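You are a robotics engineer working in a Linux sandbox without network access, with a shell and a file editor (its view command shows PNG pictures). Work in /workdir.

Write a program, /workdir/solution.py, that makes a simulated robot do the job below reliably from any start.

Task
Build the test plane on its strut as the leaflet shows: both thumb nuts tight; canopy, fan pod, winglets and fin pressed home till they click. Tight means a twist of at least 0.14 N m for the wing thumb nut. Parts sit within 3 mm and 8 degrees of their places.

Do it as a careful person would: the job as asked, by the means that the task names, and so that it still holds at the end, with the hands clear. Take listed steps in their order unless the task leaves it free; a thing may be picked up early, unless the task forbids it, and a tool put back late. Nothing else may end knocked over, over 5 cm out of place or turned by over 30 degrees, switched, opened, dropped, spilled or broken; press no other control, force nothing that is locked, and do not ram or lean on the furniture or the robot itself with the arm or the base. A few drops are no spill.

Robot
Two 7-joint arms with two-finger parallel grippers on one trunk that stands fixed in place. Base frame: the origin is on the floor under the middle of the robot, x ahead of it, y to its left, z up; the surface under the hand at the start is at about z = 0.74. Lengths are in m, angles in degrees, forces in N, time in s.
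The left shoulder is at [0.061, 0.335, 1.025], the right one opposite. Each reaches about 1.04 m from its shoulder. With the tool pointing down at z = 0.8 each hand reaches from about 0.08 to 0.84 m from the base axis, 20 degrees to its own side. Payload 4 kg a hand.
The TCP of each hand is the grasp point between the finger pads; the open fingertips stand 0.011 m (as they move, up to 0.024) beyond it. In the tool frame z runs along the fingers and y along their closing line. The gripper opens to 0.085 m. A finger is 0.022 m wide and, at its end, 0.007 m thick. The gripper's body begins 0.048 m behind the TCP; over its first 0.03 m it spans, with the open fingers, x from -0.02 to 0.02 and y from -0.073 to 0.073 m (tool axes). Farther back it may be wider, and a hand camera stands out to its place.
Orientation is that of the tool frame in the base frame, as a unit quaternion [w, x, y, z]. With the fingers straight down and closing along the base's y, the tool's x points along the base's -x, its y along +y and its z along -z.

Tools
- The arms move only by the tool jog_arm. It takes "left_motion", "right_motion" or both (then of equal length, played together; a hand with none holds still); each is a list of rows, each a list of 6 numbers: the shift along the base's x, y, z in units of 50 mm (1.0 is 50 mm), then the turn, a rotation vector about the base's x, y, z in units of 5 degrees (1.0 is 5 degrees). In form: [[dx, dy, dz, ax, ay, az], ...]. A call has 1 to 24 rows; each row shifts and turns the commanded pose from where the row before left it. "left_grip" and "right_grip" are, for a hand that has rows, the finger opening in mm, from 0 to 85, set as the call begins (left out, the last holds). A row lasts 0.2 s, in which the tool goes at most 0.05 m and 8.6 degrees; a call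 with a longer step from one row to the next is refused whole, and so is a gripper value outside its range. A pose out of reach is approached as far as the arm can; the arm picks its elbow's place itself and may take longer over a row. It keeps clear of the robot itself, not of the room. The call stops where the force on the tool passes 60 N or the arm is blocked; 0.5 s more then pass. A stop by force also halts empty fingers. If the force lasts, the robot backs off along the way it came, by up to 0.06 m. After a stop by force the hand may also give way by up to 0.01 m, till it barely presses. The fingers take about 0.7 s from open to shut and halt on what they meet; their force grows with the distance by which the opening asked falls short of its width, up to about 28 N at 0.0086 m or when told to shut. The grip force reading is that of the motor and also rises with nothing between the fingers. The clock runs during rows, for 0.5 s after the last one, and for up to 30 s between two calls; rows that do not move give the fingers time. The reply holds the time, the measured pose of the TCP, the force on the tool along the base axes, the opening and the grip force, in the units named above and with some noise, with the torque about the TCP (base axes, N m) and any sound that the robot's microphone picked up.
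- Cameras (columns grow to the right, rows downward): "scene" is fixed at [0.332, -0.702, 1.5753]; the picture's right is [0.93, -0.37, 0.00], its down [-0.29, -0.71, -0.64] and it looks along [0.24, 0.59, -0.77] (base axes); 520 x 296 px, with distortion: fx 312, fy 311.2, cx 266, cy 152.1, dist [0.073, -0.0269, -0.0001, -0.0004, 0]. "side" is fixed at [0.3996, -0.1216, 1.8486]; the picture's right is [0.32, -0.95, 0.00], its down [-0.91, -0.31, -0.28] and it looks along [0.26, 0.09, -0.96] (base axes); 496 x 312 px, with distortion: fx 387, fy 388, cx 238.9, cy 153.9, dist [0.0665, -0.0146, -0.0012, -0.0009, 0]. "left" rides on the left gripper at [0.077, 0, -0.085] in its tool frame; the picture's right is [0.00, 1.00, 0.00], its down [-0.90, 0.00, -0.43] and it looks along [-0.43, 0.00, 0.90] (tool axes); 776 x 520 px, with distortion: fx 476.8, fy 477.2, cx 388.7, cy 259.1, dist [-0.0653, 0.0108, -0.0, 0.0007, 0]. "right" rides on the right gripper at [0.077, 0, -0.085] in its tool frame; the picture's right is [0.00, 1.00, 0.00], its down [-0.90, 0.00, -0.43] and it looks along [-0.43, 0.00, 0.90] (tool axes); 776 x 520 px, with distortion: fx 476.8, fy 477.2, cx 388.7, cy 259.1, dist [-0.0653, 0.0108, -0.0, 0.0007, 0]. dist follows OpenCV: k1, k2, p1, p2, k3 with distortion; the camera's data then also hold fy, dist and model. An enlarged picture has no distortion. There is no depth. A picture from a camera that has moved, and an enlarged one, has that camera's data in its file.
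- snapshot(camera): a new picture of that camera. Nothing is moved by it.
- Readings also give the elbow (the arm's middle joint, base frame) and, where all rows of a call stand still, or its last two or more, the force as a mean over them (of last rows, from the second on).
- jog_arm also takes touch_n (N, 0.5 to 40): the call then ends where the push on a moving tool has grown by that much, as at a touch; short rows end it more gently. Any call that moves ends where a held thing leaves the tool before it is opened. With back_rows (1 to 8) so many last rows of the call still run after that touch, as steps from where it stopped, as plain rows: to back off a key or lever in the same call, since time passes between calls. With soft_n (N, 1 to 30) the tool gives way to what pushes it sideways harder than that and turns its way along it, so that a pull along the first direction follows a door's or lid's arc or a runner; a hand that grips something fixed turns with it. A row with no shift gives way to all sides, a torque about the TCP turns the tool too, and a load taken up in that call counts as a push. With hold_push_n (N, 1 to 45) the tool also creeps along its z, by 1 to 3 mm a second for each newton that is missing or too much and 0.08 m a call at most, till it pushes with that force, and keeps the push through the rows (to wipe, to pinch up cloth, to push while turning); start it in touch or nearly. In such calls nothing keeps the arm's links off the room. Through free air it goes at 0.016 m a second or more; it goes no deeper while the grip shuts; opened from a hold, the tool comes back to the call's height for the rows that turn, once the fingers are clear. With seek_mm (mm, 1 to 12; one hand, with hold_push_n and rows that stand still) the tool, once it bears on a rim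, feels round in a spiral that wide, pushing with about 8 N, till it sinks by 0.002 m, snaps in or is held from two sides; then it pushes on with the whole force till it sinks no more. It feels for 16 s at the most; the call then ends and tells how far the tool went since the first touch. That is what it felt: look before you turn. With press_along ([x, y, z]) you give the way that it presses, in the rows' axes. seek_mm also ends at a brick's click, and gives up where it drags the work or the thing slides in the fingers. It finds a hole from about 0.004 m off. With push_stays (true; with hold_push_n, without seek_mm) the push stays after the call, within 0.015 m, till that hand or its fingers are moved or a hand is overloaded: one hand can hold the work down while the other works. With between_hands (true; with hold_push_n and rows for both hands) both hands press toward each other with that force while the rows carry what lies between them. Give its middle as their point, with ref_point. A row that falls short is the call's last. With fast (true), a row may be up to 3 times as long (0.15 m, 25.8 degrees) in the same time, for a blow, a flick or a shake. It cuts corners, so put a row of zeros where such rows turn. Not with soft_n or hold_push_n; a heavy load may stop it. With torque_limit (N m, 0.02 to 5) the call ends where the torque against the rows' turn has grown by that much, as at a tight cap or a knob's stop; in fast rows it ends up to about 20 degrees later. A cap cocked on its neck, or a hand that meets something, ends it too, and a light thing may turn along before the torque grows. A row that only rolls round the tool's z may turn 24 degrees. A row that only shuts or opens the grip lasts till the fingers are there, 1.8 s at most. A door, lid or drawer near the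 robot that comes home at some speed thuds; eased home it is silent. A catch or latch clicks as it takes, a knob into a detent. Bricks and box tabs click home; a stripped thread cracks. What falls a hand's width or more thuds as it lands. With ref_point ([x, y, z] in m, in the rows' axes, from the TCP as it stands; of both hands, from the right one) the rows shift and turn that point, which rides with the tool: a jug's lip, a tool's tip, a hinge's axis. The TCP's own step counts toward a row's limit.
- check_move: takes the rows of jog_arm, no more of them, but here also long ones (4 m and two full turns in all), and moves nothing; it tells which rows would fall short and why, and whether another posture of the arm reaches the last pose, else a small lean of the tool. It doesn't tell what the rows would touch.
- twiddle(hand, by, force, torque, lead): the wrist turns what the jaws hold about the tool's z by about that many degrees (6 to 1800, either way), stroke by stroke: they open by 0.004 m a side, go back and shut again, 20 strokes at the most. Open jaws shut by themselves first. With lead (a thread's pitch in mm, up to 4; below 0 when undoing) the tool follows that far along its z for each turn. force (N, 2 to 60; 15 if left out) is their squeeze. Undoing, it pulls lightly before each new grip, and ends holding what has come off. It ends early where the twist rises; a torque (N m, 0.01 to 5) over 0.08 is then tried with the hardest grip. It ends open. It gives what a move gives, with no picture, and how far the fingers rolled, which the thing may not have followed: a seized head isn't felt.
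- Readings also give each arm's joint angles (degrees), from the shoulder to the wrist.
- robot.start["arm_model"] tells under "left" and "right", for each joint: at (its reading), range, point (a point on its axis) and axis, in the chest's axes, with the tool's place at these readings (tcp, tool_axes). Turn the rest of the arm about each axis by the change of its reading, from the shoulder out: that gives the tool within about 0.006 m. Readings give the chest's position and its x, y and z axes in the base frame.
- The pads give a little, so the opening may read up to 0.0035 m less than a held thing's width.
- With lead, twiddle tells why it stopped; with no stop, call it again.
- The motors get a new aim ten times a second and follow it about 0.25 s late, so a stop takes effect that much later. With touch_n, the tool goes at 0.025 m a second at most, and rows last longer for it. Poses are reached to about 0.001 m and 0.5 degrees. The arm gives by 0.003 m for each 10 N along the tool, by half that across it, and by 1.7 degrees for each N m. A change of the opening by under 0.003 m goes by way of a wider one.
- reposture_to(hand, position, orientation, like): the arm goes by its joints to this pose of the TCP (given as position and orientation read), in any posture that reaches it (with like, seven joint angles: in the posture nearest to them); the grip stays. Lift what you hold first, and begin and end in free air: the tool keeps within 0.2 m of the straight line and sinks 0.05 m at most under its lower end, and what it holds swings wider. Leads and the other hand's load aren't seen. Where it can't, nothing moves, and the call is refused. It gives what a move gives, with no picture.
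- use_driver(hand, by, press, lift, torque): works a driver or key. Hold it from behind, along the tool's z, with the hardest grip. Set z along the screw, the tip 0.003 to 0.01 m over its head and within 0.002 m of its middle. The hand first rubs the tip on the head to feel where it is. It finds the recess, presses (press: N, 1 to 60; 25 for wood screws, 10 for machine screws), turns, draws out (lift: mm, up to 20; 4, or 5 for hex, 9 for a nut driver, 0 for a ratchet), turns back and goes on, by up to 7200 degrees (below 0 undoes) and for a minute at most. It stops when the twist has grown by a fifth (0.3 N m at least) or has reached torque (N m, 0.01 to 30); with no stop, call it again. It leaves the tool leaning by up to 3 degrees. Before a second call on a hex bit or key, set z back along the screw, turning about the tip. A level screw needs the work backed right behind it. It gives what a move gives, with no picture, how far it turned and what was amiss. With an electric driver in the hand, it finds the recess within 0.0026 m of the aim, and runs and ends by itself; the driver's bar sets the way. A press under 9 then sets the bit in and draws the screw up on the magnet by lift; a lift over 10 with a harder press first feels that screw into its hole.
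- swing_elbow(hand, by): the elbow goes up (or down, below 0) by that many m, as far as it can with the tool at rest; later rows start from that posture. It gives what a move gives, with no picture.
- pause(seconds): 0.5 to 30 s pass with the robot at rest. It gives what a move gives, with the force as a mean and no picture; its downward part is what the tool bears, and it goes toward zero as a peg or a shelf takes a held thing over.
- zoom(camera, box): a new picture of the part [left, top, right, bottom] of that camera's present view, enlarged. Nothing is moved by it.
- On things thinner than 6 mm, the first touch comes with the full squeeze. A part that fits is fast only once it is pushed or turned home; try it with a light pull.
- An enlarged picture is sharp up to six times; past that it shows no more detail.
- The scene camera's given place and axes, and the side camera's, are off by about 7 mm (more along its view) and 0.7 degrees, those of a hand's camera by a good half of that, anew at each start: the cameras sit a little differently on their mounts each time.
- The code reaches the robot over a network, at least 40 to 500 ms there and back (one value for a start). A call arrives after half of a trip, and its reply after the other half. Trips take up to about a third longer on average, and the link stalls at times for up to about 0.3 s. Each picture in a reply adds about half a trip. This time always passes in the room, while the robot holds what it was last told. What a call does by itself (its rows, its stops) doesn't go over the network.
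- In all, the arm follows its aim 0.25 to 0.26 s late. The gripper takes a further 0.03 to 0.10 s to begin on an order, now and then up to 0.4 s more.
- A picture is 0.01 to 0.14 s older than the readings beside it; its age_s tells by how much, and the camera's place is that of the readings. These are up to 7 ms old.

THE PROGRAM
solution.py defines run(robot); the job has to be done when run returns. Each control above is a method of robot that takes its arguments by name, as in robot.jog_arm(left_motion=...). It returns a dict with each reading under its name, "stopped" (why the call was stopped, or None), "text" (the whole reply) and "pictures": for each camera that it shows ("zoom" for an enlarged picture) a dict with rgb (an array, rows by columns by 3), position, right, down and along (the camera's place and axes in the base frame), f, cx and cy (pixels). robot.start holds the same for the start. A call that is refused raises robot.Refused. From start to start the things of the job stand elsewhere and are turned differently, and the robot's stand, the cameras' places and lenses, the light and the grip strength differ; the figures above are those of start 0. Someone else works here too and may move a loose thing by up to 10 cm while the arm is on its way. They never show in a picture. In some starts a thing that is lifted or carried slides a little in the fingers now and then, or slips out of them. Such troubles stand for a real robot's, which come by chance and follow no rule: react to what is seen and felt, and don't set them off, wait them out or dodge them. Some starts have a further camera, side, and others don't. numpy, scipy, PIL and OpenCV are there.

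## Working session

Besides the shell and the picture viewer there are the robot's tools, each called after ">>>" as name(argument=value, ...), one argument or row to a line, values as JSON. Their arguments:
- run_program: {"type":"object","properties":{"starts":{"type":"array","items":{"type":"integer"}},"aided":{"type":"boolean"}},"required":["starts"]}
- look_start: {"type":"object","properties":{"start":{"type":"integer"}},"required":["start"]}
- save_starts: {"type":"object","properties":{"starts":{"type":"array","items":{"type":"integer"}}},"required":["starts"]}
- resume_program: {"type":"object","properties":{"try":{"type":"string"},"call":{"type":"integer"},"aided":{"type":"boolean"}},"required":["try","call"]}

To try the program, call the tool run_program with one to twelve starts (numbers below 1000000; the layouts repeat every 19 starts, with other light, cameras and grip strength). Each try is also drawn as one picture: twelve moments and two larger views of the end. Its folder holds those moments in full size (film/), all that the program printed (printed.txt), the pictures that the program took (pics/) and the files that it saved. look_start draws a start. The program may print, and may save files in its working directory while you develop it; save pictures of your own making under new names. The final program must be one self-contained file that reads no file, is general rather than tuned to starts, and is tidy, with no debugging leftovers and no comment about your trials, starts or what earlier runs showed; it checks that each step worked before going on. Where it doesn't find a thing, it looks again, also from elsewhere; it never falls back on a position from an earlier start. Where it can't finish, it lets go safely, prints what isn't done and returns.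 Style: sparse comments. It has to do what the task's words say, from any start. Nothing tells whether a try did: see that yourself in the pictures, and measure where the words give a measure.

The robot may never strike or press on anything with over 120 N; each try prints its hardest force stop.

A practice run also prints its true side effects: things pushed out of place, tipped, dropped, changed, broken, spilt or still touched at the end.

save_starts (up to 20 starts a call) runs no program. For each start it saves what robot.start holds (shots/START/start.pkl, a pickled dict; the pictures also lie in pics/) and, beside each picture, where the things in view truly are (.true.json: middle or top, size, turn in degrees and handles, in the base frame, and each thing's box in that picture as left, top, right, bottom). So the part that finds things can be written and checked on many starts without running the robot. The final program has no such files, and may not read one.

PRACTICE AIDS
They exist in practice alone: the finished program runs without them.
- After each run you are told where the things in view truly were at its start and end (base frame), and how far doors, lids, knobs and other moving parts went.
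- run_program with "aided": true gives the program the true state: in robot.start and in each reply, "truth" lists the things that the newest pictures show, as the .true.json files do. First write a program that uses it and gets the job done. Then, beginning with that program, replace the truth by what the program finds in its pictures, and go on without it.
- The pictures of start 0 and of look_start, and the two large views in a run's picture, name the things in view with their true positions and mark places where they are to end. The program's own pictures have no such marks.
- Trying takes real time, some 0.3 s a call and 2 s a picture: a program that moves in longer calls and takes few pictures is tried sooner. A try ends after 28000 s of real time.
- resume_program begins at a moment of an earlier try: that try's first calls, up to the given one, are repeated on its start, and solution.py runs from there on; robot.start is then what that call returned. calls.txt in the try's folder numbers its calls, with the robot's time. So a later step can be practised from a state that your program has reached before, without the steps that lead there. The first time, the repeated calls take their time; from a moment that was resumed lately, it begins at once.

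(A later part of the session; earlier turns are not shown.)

View /workdir/pics/m.png

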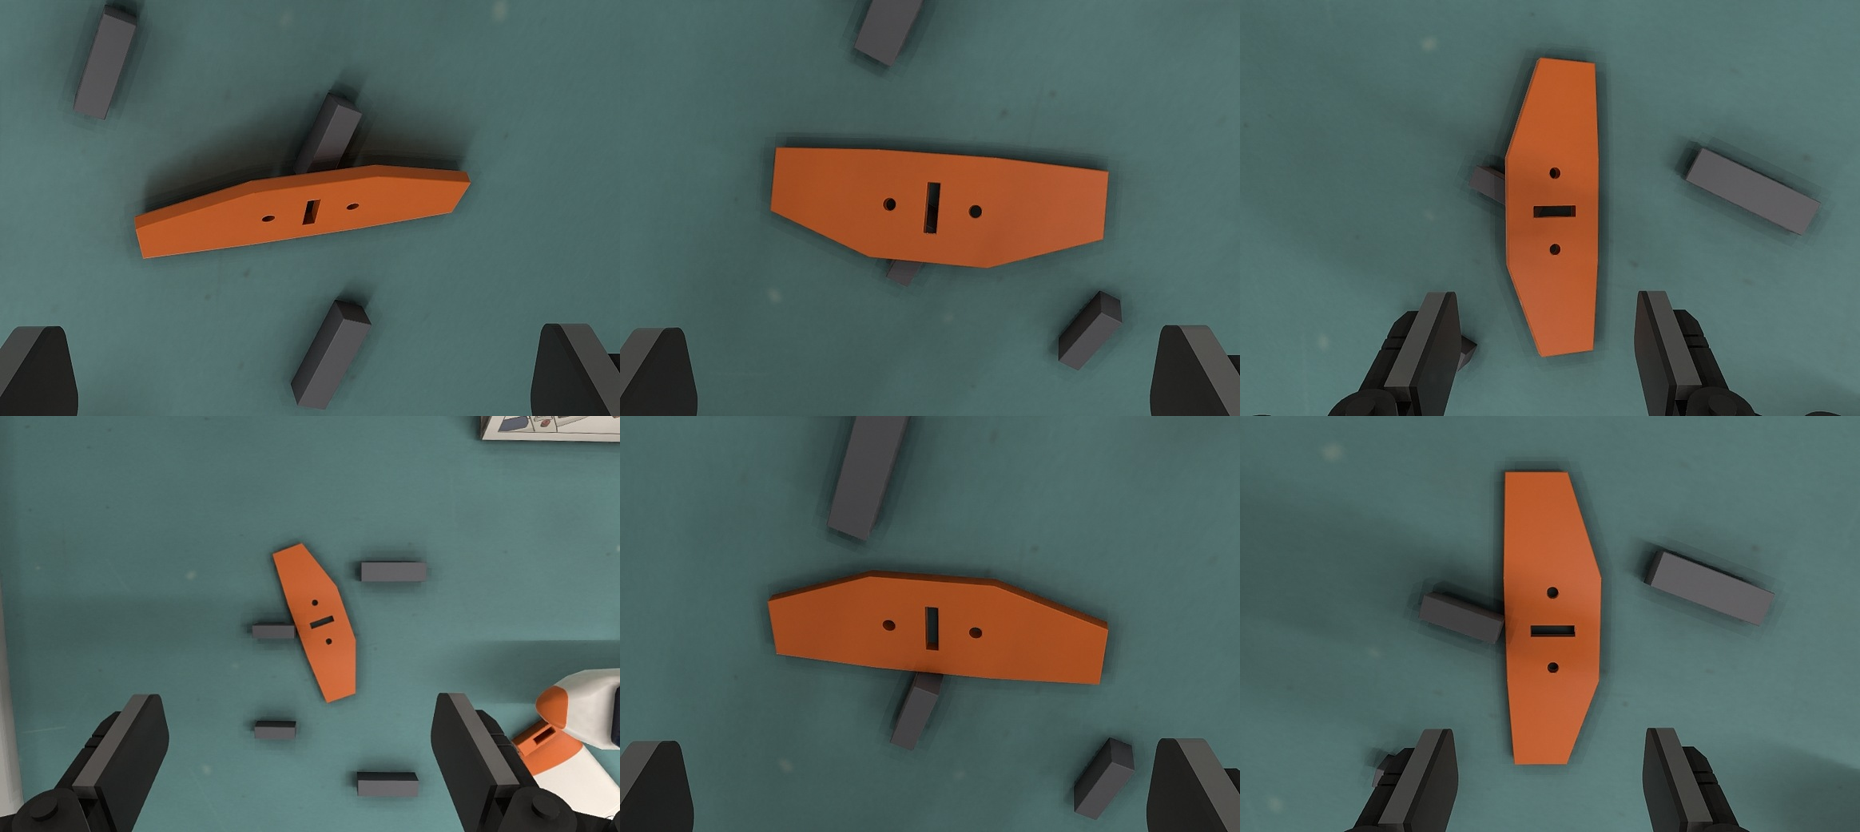

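```bash
cd /workdir && wc -l src/*.py && cat src/f_plan.py
```

```text
   247 src/a_geometry.py
   135 src/b_shapes.py
   254 src/c_vision.py
   247 src/d_hand.py
   385 src/e_scene.py
   420 src/f_plan.py
   546 src/g_build.py
  2234 total


# ---------------------------------------------------------------- planning

# The closing direction (degrees from the part's x) and its roll, the width, the middle of the grip, and a cost.
Pinch = collections.namedtuple("Pinch", "direction width middle cost roll", defaults=(0, 0))
ALL_ROUND = range(0, 180, 15)
PINCHES = {
    "nose weight": [Pinch(90, 22, (0, 0, 13)), Pinch(0, 14, (0, 0, 13), 0.1)],
    "battery": [Pinch(90, 23, (0, 0, 17)), Pinch(0, 44, (0, 0, 17), 0.2)],
    "receiver": [Pinch(90, 24, (0, 0, 17)), Pinch(0, 14, (0, 0, 17), 0.1)],
    "servo": [Pinch(90, 11.8, (2, 0, 14)), Pinch(0, 32, (0, 0, 18), 1)] + [Pinch(a, 11.8, (5.5, 0, 32), 1.2) for a in (0, 90)],
    "canopy": [Pinch(90, 38, (x, 0, 11), abs(x) / 30) for x in (0, -25, 25)],
    "tailplane": [Pinch(0, 40.4, (0, y, 9), abs(y) / 24) for y in (0, 14, -14, 24, -24)],
    "wing": [Pinch(90, 18, (-2, 0, 20)), Pinch(0, 40.5, (-2.2, 0, 20), 0.4)],
    "thumb nut": [Pinch(a, 19.7, (0, 0, 12)) for a in ALL_ROUND],
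    "winglet": [Pinch(90, 4, (-5, 0, 24)), Pinch(0, 22, (-10.4, 0, 27), 0.7, 23), Pinch(0, 25, (-7, 0, 19), 0.8, 23)],
    "fan pod": [Pinch(90, 30, (-2, 0, 31)), Pinch(0, 41.1, (0.5, 0, 31), 0.3)],
    "aerial": [Pinch(a, 9.8, (0, 0, 21)) for a in ALL_ROUND],
    "fin": [Pinch(90, 4, (-6, 0, 38)), Pinch(0, 29, (-8.7, 0, 45), 0.7, 14.5)],
}
# By how many degrees the closing line may be rolled and turned off a pinch when a part is only shifted.
ASKEW = {"nose weight": (10, 45), "battery": (20, 45), "receiver": (10, 45), "servo": (10, 45), "canopy": (30, 15),
         "tailplane": (30, 15), "wing": (10, 15), "thumb nut": (20, 0), "fan pod": (0, 45)}
# What may point up as a fallen part is set down on its way to standing upright, and once it has come to rest.
SIDES = [(up, up) for up in (EX, -EX, EY, -EY)]
HALFWAY = {"nose weight": SIDES, "battery": SIDES, "receiver": SIDES, "servo": SIDES[2:], "fan pod": SIDES[2:],
           "thumb nut": [(turn(EZ, a) @ EX,) * 2 for a in range(0, 360, 30)],
           "canopy": [(turn(EY, a) @ EZ, EZ) for a in (65, -65)],
           **dict.fromkeys(PLATES, [(EY, EY), (turn(EX, -12) @ EZ, EY)])}
PAD = np.array([(s * x, 0, z) for s in (1, -1) for x, z in ((7, 9), (9.8, 7.8), (11, 5), (11, -28))]) * MM


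class Place:
    """Where a part goes on its base (mm). It enters by `depth`, the pads keep `low` over the part's foot, and it
    is let go `short` of its place. A part that clicks can be pressed at the point `press`."""

    def __init__(self, kind, base, at, depth, low, short=0, spins=(0,), press=None):
        self.kind, self.base, self.T = kind, base, pose(np.array(at) * MM)
        self.depth, self.low, self.short = depth * MM, low * MM, short * MM
        self.spins, self.press, self.clicks = spins, press, press is not None


def leaflet():
    """The places in the order of the leaflet's steps."""
    either, round_ = (0, 180), range(0, 360, 30)
    tailplane = Place("tailplane", None, (TAIL_X, 0, 0), 8, 0.5)
    wing = Place("wing", None, (STUD_X, 0, 0), 22, 10)
    return [Place("nose weight", None, (127.35, 0, -7), 12.3, 12, 2.5, either),
            Place("battery", None, (93.05, 0, -13.7), 19, 17, 4, either),
            Place("receiver", None, (58.8, 0, -13.7), 19, 17, 4, either),
            *[Place("servo", None, (x, 0, -15), 15, 17.5) for x in (-56.35, -92.4)],
            Place("canopy", None, (93.05, 0, 0), 16, 3, press=(0, 0, 23)),
            tailplane, wing,
            *[Place("thumb nut", None, (STUD_X, y, 9.2), 13, 3.5, 4.9, round_) for y in (STUD_Y, -STUD_Y)],
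            *[Place("winglet", wing, (-4.1, y, 4.4), 6.3, 7.5, press=(-12.5, 0, 38.1)) for y in (-141.2, 141.2)],
            Place("fan pod", wing, (-2.1, 0, 12.2), 10.4, 18, press=(-2, 0, 46)),
            Place("aerial", None, (-117.5, 0, -9.6), 9.6, 12, 0, round_),
            Place("fin", tailplane, (0, 0, -7.9), 12.4, 22, press=(-12, 0, 68.5))]


class Grasp:
    """A pose of the tool in a part's frame. A grasp that is not `square` to the part only serves to shift it."""

    def __init__(self, T, width, cost, square=True):
        self.T, self.width, self.cost, self.square = T, width, cost, square

    def fitted(self, shape):
        """The grasp centred on what lies between the pads, if they would hold that."""
        points = apply(inv(self.T), shape.skin) / MM - [0, 0, tip_beyond(self.width)]
        held, beside = (points[within(points, [-9 - m, -42, -35], [9 + m, 42, m - 1.5])] for m in (0, 3))
        if not len(held) or np.ptp(held[:, 1]) < 0.6 * self.width:
            return None
        if self.square:
            return self
        held, beside = (p[np.abs(p[:, 1]) < self.width / 2 + 12] for p in (held, beside))
        low, high = held[:, 1].min(initial=0), held[:, 1].max(initial=0)
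        if not low < -2 < 2 < high or high - low < 0.6 * self.width or np.ptp(beside[:, 1]) > high - low + 2.5:
            return None
        if abs(held[held[:, 1] > high - 0.7, 2].mean() - held[held[:, 1] < low + 0.7, 2].mean()) > 0.7 * (high - low):
            return None
        shift = 0, (low + high) / 2, tip_beyond(self.width) - tip_beyond(high - low)
        return Grasp(self.T @ pose(np.array(shift) * MM), high - low, self.cost, False)


def grasps(part, ups, low=None, askew=((0, 0, 0),)):
    """The part's pinches at all leans. The pads keep off a table under each of `ups`, and over the level `low`."""
    floors = [(up, (part.shape.corners @ up).min() + 0.7 * MM) for up in ups] + [(EZ, low)] * (low is not None)
    leans = np.array([[turn(EY, lean) @ turn(EZ, flip) @ UPRIGHT for flip in (0, 180)] for lean in range(-180, 180, 5)])
    found = []
    for (direction, width, middle, cost, own_roll), (roll, skew, slide) in itertools.product(PINCHES[part.kind], askew):
        square = not (roll or skew or slide)
        R = turn(EZ, direction - 90 + skew) @ turn(EX, own_roll + roll) @ leans[::2 - square].reshape(-1, 3, 3)
        R = R[np.all([-R[:, :, 2] @ up > np.cos(np.radians(STEEPEST)) for up, _ in floors], 0)]
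        if part.kind in ROUND and square:
            R = R[np.all([np.abs(R[:, :, 1] @ up) < 0.1 for up in ups if abs(up[2]) < 0.9] + [np.ones(len(R))], 0)]
        pads = np.vstack([PAD + EY * side * (width / 2 + 11) * MM for side in (1, -1)])
        at = (middle + slide * R[:, :, 0]) * MM
        for up, level in floors * 2:
            way = up - R[:, :, 1] * (R[:, :, 1] @ up)[:, None]
            at += way * (np.maximum(level - at @ up - (up @ R @ pads.T).min(1), 0) / (way @ up))[:, None]
        at += R[:, :, 2] * (9 - tip_beyond(width)) * MM
        cost += abs(roll) / 25 + abs(skew) / 60 + abs(slide) / 15 + 0.5 * (not square)
        body = gripper(round(width + 8)).corners.T
        clear = np.all([at @ up + (up @ R @ body).min(1) > level - 0.7 * MM for up, level in floors[:len(ups)]], 0)
        found += [Grasp(pose(p, r), width, cost, square) for p, r in zip(at[clear], R[clear])]
    return found


def stands(kind, lying):
    """What may point up as a part is next set down, and after that."""
    best = EY if kind in PLATES else EZ
    ways = [(EZ, EZ)] * (kind in ASKEW) + HALFWAY.get(kind, [])
    return [(up, landed) for up, landed in ways if up is EZ or angle(up, best) < angle(lying, best) - 30]


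def steps(poses):
    """Poses along straight lines, closely spaced where the tool is low."""
    found = []
    for A, B in zip(poses, poses[1:]):
        n = int(norm(B[:3, 3] - A[:3, 3]) / (9 * MM if A[2, 3] < poses[0][2, 3] + 0.022 else 18 * MM)) + 1
        found += [shifted(A, (B - A)[:3, 3] * i / n) for i in range(1, n + 1)]
    return found


class Way:
    """Poses of the tool from a part outwards, with the opening of the fingers."""

    def __init__(self, poses, opening, cost):
        self.poses, self.opening, self.cost = poses, opening, cost


class Space:
    """The room that the things leave for a hand and its load."""
    ROOMY = 5 * MM

    def __init__(self, things, floor):
        self.points = np.vstack([apply(T, shape.skin) for shape, T in things])
        self.floor = floor

    def gap(self, poses, shape, least, on_floor=None):
        """The least gap of the shape at poses that differ by shifts; the search ends once it is under `least`."""
        gap, R = self.ROOMY, poses[0][:3, :3]
        sample = shape.sample @ R.T
        if on_floor is not None and any(self.floor.gap_under(sample + T[:3, 3]) < on_floor for T in poses):
            return -1
        points, shifts = self.points @ R, np.array([T[:3, 3] for T in poses]) @ R
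        points = points[within(points, shape.corners.min(0) + shifts.min(0) - gap, shape.corners.max(0) + shifts.max(0) + gap)]
        for solid in shape.solids:
            low, high = solid.corners.min(0), solid.corners.max(0)
            swept = points[within(points, low + shifts.min(0) - gap, high + shifts.max(0) + gap)]
            for shift in shifts if len(swept) else ():
                near = swept[within(swept, low + shift - gap, high + shift + gap)] - shift
                gap = np.min((near @ solid.planes[:, :3].T + solid.planes[:, 3]).max(1), initial=gap)
                if gap < least:
                    return gap
        return gap

    def cramp(self, gap):
        return (1 - gap / self.ROOMY) ** 2

    def open_way(self, hand, T, width, extras=(14, 8)):
        """How open fingers get to and from a pose."""
        back, best = -T[:3, 2], None
        routes = [[0.07 * back]]
        if back[2] < 0.99:
            aside = unit(back * [1, 1, 0])
            routes += [[0.07 * EZ], [0.07 * aside + 4 * MM * EZ], [0.02 * back, 0.06 * aside + 0.03 * back],
                       [0.01 * back, 0.15 * aside + 0.01 * back]]
        if self.gap([T], gripper(round(width)), 0.2 * MM, 0.2 * MM) < 0.2 * MM:
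            return None
        for (i, opening), (j, route) in itertools.product(enumerate(round(width + e) for e in extras), enumerate(routes)):
            cost = 0.3 * i + 0.1 * j
            if best is None or cost < best.cost:
                poses = [T, shifted(T, route[0] * 0.025 / norm(route[0]))] + [shifted(T, shift) for shift in route]
                poses = [T] + [hand.within_reach(P) for P in poses[1 + (len(route) > 1):]]
                gap = self.gap([T, *steps(poses + [hand.overhead(poses[-1])])], gripper(opening), 1 * MM, 0)
                if gap >= 1 * MM and (best is None or cost + self.cramp(gap) < best.cost):
                    best = Way(poses, opening, cost + self.cramp(gap))
        return best

    def laden_way(self, hand, T, grasp, shape, depth=0.0):
        """How a held part gets clear: straight up, or a little up and then aside."""
        rise = max(depth, 3 * MM) + 4 * MM
        routes = [[(rise + 0.012) * EZ]]
        if not depth:
            sides = sorted((turn(EZ, a) @ EX for a in range(0, 360, 30)), key=lambda side: side @ T[:3, 2])
            routes += [[z * EZ, z * EZ + far * side] for far in (0.04, 0.08) for z in (0.02, 8 * MM) for side in sides]
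            routes += [[4 * MM * EZ, 4 * MM * EZ + 0.15 * side] for side in sides[:3]]
        for i, route in enumerate(routes):
            poses = [T] + [shifted(T, shift) for shift in route]
            if min(map(hand.spare, poses)) < 4 * MM:
                continue
            path = steps(poses + [hand.overhead(poses[-1])])
            clear = [P @ inv(grasp.T) for P in path if P[2, 3] > poses[1][2, 3] - (1e-6 if i else 0.012)]
            gap = self.gap(clear, shape, 1.5 * MM, 0 if i else None)
            if gap >= 1.5 * MM:
                gap = min(gap + 2 * MM, self.gap(path, gripper(round(grasp.width)), 1 * MM, 0))
                if gap >= 1 * MM:
                    return Way(poses, grasp.width, 0.4 * (i > 0) + 0.5 * self.cramp(gap))
        return None

    def visit(self, hand, grasp, shape, T, depth=0.0, extras=(14, 8)):
        """The ways with open and with laden fingers for a part that stands at T."""
        empty = self.open_way(hand, T @ grasp.T, grasp.width, extras)
        laden = empty and self.laden_way(hand, T @ grasp.T, grasp, shape, depth)
        return laden and (empty, laden)


class Move:
    """One hand takes a part to `goal`, a place or a spot on the mat. Without a grasp, it drags the part there."""

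    def __init__(self, hand, grasp, pick, goal, put, cost, offset=None):
        self.hand, self.grasp, self.pick, self.goal, self.put, self.offset = hand, grasp, pick, goal, put, offset
        self.cost, self.landing = cost + sum(way.cost for way in pick + put), goal


class Planner:
    def __init__(self, scene, hands):
        self.scene, self.hands = scene, hands

    def space(self, part, without=(), extra=()):
        return Space(self.scene.things([part, *without]) + list(extra), self.scene.floor)

    def endings(self, part, place, up):
        """The grasps with which the arms can bring the part to its place, with the turn it then has there."""
        seat = shifted(self.scene.seat(place), place.short * EZ)
        choice, found = [g for g in grasps(part, [up], place.low) if g.cost < 1], []
        for hand, spin in itertools.product(self.hands, place.spins) if choice else ():
            offset = pose(R=turn(EZ, spin))
            costs = hand.strain(seat @ offset @ np.array([g.T for g in choice]))
            found += [(cost + g.cost, hand, g, offset, seat @ offset) for cost, g in zip(costs, choice) if cost < np.inf]
        return sorted(found, key=lambda ending: ending[0])

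    def rated(self, options, T):
        """(cost, hand, grasp, ...) tuples, in order of cost once the strain of taking the part at T is added."""
        found = []
        for hand in self.hands:
            own = [option for option in options if option[1] is hand]
            costs = hand.strain(T @ np.array([option[2].T for option in own])) if own else ()
            found += [(option[0] + cost, *option[1:]) for option, cost in zip(own, costs) if cost < np.inf]
        return sorted(found, key=lambda option: option[0])

    def direct(self, part, T, place, space, endings, limit=np.inf):
        """The best single carry from T to the place, if there is one under the limit."""
        best, picks = None, {}
        for cost, hand, grasp, offset, goal in self.rated(endings, T):
            if cost >= limit:
                break
            if (hand, grasp) not in picks:
                picks[hand, grasp] = grasp.fitted(part.shape) and space.visit(hand, grasp, part.shape, T, part.depth)
            pick = picks[hand, grasp]
            put = pick and space.visit(hand, grasp, part.shape, goal, place.depth - place.short + 3 * MM, (8,))
            if put:
                move = Move(hand, grasp, pick, goal, put, cost, offset)
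                if move.cost < limit:
                    best, limit = move, move.cost - 0.1
        return best

    def picks(self, part, space, up, most=6):
        """The best ways of lifting the part that let it be set down again with `up` upwards."""
        roll, skew = ASKEW.get(part.kind, (0, 0))
        ups, found = [part.T[2, :3]] + [up] * int(angle(part.T[2, :3], up) > 30), []
        ways = sorted(itertools.product(range(-roll, roll + 1, 10), range(-skew, skew + 1, 15), (0, 6, -6)), key=any)
        for askew in ways[:1], ways[1:] * (len(ups) == 1):
            options = [(g.cost + angle(g.T[:3, 2], -up) / 100, hand, g)
                       for g in grasps(part, ups, None, askew) for hand in self.hands]
            for cost, hand, grasp in self.rated(options, part.T):
                if len(found) >= most and cost > min(pick[0] for pick in found):
                    break
                grasp = grasp.fitted(part.shape)
                pick = grasp and space.visit(hand, grasp, part.shape, part.T)
                if pick:
                    found.append((cost + pick[0].cost + pick[1].cost, hand, grasp, pick))
            if min((pick[0] for pick in found), default=9) < 1:
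                break
        return sorted(found, key=lambda pick: pick[0])[:most]

    def spots(self, part, hand, towards):
        """Roomy spots on the mat in easy reach of the hand, those nearest to a point first."""
        floor = self.scene.floor
        room = floor.room(self.scene.things([part]) + self.scene.planned())[::5, ::5].ravel()
        points = floor.points[::5, ::5].reshape(-1, 3)
        need = 0.035 + min(part.shape.radius, 0.05)
        cost = norm(points - towards) + 4 * np.maximum(need + 0.03 - room, 0)
        cost[(room < need - 0.015) | (np.abs(norm(points[:, :2] - hand.shoulder[:2]) - 0.54) > 0.2)] = np.inf
        for _ in range(8):
            if cost.min() < np.inf:
                point = points[cost.argmin()]
                cost[norm(points - point) < 0.05] = np.inf
                yield point

    def placings(self, part, space, hand, grasp, carried, landed, spots, onward=()):
        """Poses at the spots to set the part down in, with their ways; those first that ease the onward grasps."""
        options = []
        for i, point in enumerate(spots):
            goals = np.array([part.shape.resting(carried, yaw, point) for yaw in range(0, 360, 30)])
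            for goal, strain in zip(goals, hand.strain(goals @ grasp.T)):
                if strain < np.inf:
                    options.append((strain + (self.rated(onward, part.shape.landed(goal, landed)) + [(9,)])[0][0] + i / 30, goal))
        for _, goal in sorted(options, key=lambda option: option[0])[:8]:
            put = space.visit(hand, grasp, part.shape, goal, extras=(14,))
            if put:
                yield goal, put

    def relay(self, part, place, without=()):
        """A carry to a spot on the mat from which the part gets to its place, or at least nearer to that."""
        space, later = self.space(part, without), self.space(part, without, self.scene.planned(place))
        shape, lying, fallback = part.shape, part.T[2, :3], None
        spots = {hand: list(self.spots(part, hand, np.r_[0.5, self.scene.seat(place)[1, 3] / 2, TABLE_Z])) for hand in self.hands}
        rest = max(part.stances, key=lambda up: up @ lying)
        for up, landed in stands(part.kind, lying) + [(lying, rest)] * int(angle(lying, EZ) > 30):
            picks = [] if fallback and up is lying else self.picks(part, space, up)
            endings = picks and self.endings(part, place, landed)
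            turns = [(3 + g.cost, hand, g, *stand) for stand in stands(part.kind, landed) if picks and landed is not EZ
                     for g in grasps(part, [landed, stand[0]]) for hand in self.hands]
            for onward, (cost, hand, grasp, pick) in itertools.product(filter(None, (endings[:60], turns)), picks):
                for goal, put in self.placings(part, space, hand, grasp, up if grasp.square else lying, landed, spots[hand], onward):
                    move = Move(hand, grasp, pick, goal, put, cost - pick[0].cost - pick[1].cost)
                    move.landing = shape.landed(goal, landed)
                    if onward is turns:
                        costs = (c for c, h, g, *stand in self.rated(turns, move.landing)[:6] if later.visit(h, g, shape, move.landing)
                                 and any(self.placings(part, later, h, g, *stand, spots[h])))
                    else:
                        costs = (m.cost for m in [self.direct(part, move.landing, place, later, endings)] if m)
                    for more in costs:
                        move.cost += more
                        return move
                    if angle(lying, landed) > 30 or norm(goal[:3, 3] - part.T[:3, 3]) > 0.1:
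                        fallback = fallback or move
        if fallback:
            fallback.cost += 9
        return fallback

    def drag(self, part):
        """A pull with the fingertips on top of the part, out to where there is more room."""
        space, floor, fingers = self.space(part), self.scene.floor, gripper(0)
        skin = apply(part.T, part.shape.skin)
        top = skin[skin[:, 2] > skin[:, 2].max() - 1.5 * MM]
        spots = [top.mean(0) + 0.5 * (top[(top @ side).argmax()] - top.mean(0)) * far
                 for far, side in ((0, EX), (1, EX), (1, -EX), (1, EY), (1, -EY))]
        touches = []
        for lean, yaw, spin in itertools.product(range(0, 61, 15), range(0, 360, 15), range(0, 360, 45)):
            R = turn(EZ, yaw) @ turn(EY, lean) @ turn(EZ, spin) @ UPRIGHT
            tips = fingers.corners @ R.T
            tip = tips[tips[:, 2] < tips[:, 2].min() + 0.5 * MM].mean(0)
            if (lean or not spin) and norm(tip) < 0.03:
                touches += [(0.5 * (i > 0), pose(spot + 3 * MM * EZ - tip, R)) for i, spot in enumerate(spots)]
        room, pulls = floor.room(self.scene.things([part])), []
        for far, yaw in itertools.product((0.04, 0.07, 0.1), range(0, 360, 20)):
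            pull = turn(EZ, yaw) @ EX * far
            path = [shifted(part.T, pull * u + 2 * MM * EZ) for u in np.linspace(0.15, 1, 10)]
            if space.gap(path, part.shape, 0, 0) >= 0:
                easy = min(abs(norm((part.centre + pull - hand.shoulder)[:2]) - 0.54) for hand in self.hands)
                gain = 40 * min(room[floor.cell(part.centre + pull)], 0.06) - 10 * pull @ part.T[:3, 2]
                pulls.append((8 * (far + easy) - gain, pull))
        pulls = sorted(pulls, key=lambda rated: rated[0])[:12]
        options = [(cost + touch[0], hand, touch[1]) for hand in self.hands
                   for cost, touch in zip(hand.strain(np.array([T for _, T in touches])), touches) if cost < np.inf]
        moves = []
        for cost, hand, T in sorted(options, key=lambda option: option[0]):
            way = space.open_way(hand, T, 0, (0,))
            for more, pull in pulls if way else ():
                end = shifted(T, pull)
                out = hand.strain(end) < np.inf and space.gap(steps([T, end]), fingers, 1 * MM, 0) >= 1 * MM \
                    and space.open_way(hand, end, 0, (0,))
                if out:
                    moves.append(Move(hand, None, (way,), shifted(part.T, pull), (out,), cost + more))
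                    break
            if len(moves) > 11:
                break
        return min(moves, key=lambda move: move.cost, default=None)

    def next_move(self, part, place, without=()):
        endings = self.endings(part, place, part.T[2, :3])
        move = self.direct(part, part.T, place, self.space(part, without), endings)
        if (move is None or move.cost > 2) and not part.depth:
            relay = self.relay(part, place, without)
            if relay and (move is None or relay.cost + 0.7 < move.cost):
                return relay
        return move

    def place_for(self, part):
        return next(p for p in self.scene.places if p.kind == part.kind and p not in self.scene.filled)

    def loose(self, point, radius):
        """The parts that lie within a radius of a point, the nearest first."""
        gaps = [(norm(apply(p.T, p.shape.sample)[:, :2] - point[:2]).min(), p) for p in self.scene.parts
                if p.T is not None and not p.mounted and not p.depth]
        return [p for gap, p in sorted(gaps, key=lambda pair: pair[0]) if gap < radius]

    def clearing(self, part, place):
        """A part to be shifted first, with its move: one that the mounted part would shut in."""
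        seat = self.scene.seat(place)
        outline = apply(seat, part.shape.sample)
        for other in self.loose(seat[:3, 3], part.shape.radius + 0.09) if part.kind in PROPPED else ():
            if other is not part and norm(outline[:, :2] - other.centre[:2]).min() < 0.09:
                then = self.picks(other, self.space(other, [part], [(part.shape, seat)]), EZ, 1)
                if then and then[0][0] < 0.8:
                    continue
                now = self.picks(other, self.space(other), EZ, 1)
                move = now and (not then or then[0][0] > now[0][0] + 0.4) and self.relay(other, self.place_for(other))
                if move:
                    return other, move
        return None

    def choose(self, place):
        """The part to be moved next for this place, with its move."""
        parts = [p for p in self.scene.parts if p.kind == place.kind and p.T is not None and not p.mounted]
        moves = [(part, move) for part in parts for move in [self.next_move(part, place)] if move]
        if moves:
            part, move = min(moves, key=lambda pair: pair[1].cost)
            return (move.offset is not None and self.clearing(part, place)) or (part, move)
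        for part in parts:
            for other in self.loose(part.centre, part.shape.radius + 0.08):
                if other is not part and self.next_move(part, place, [other]):
                    move = self.relay(other, self.place_for(other))
                    if move:
                        return other, move
        return next(((part, move) for part in parts if not part.depth for move in [self.drag(part)] if move), None)
```

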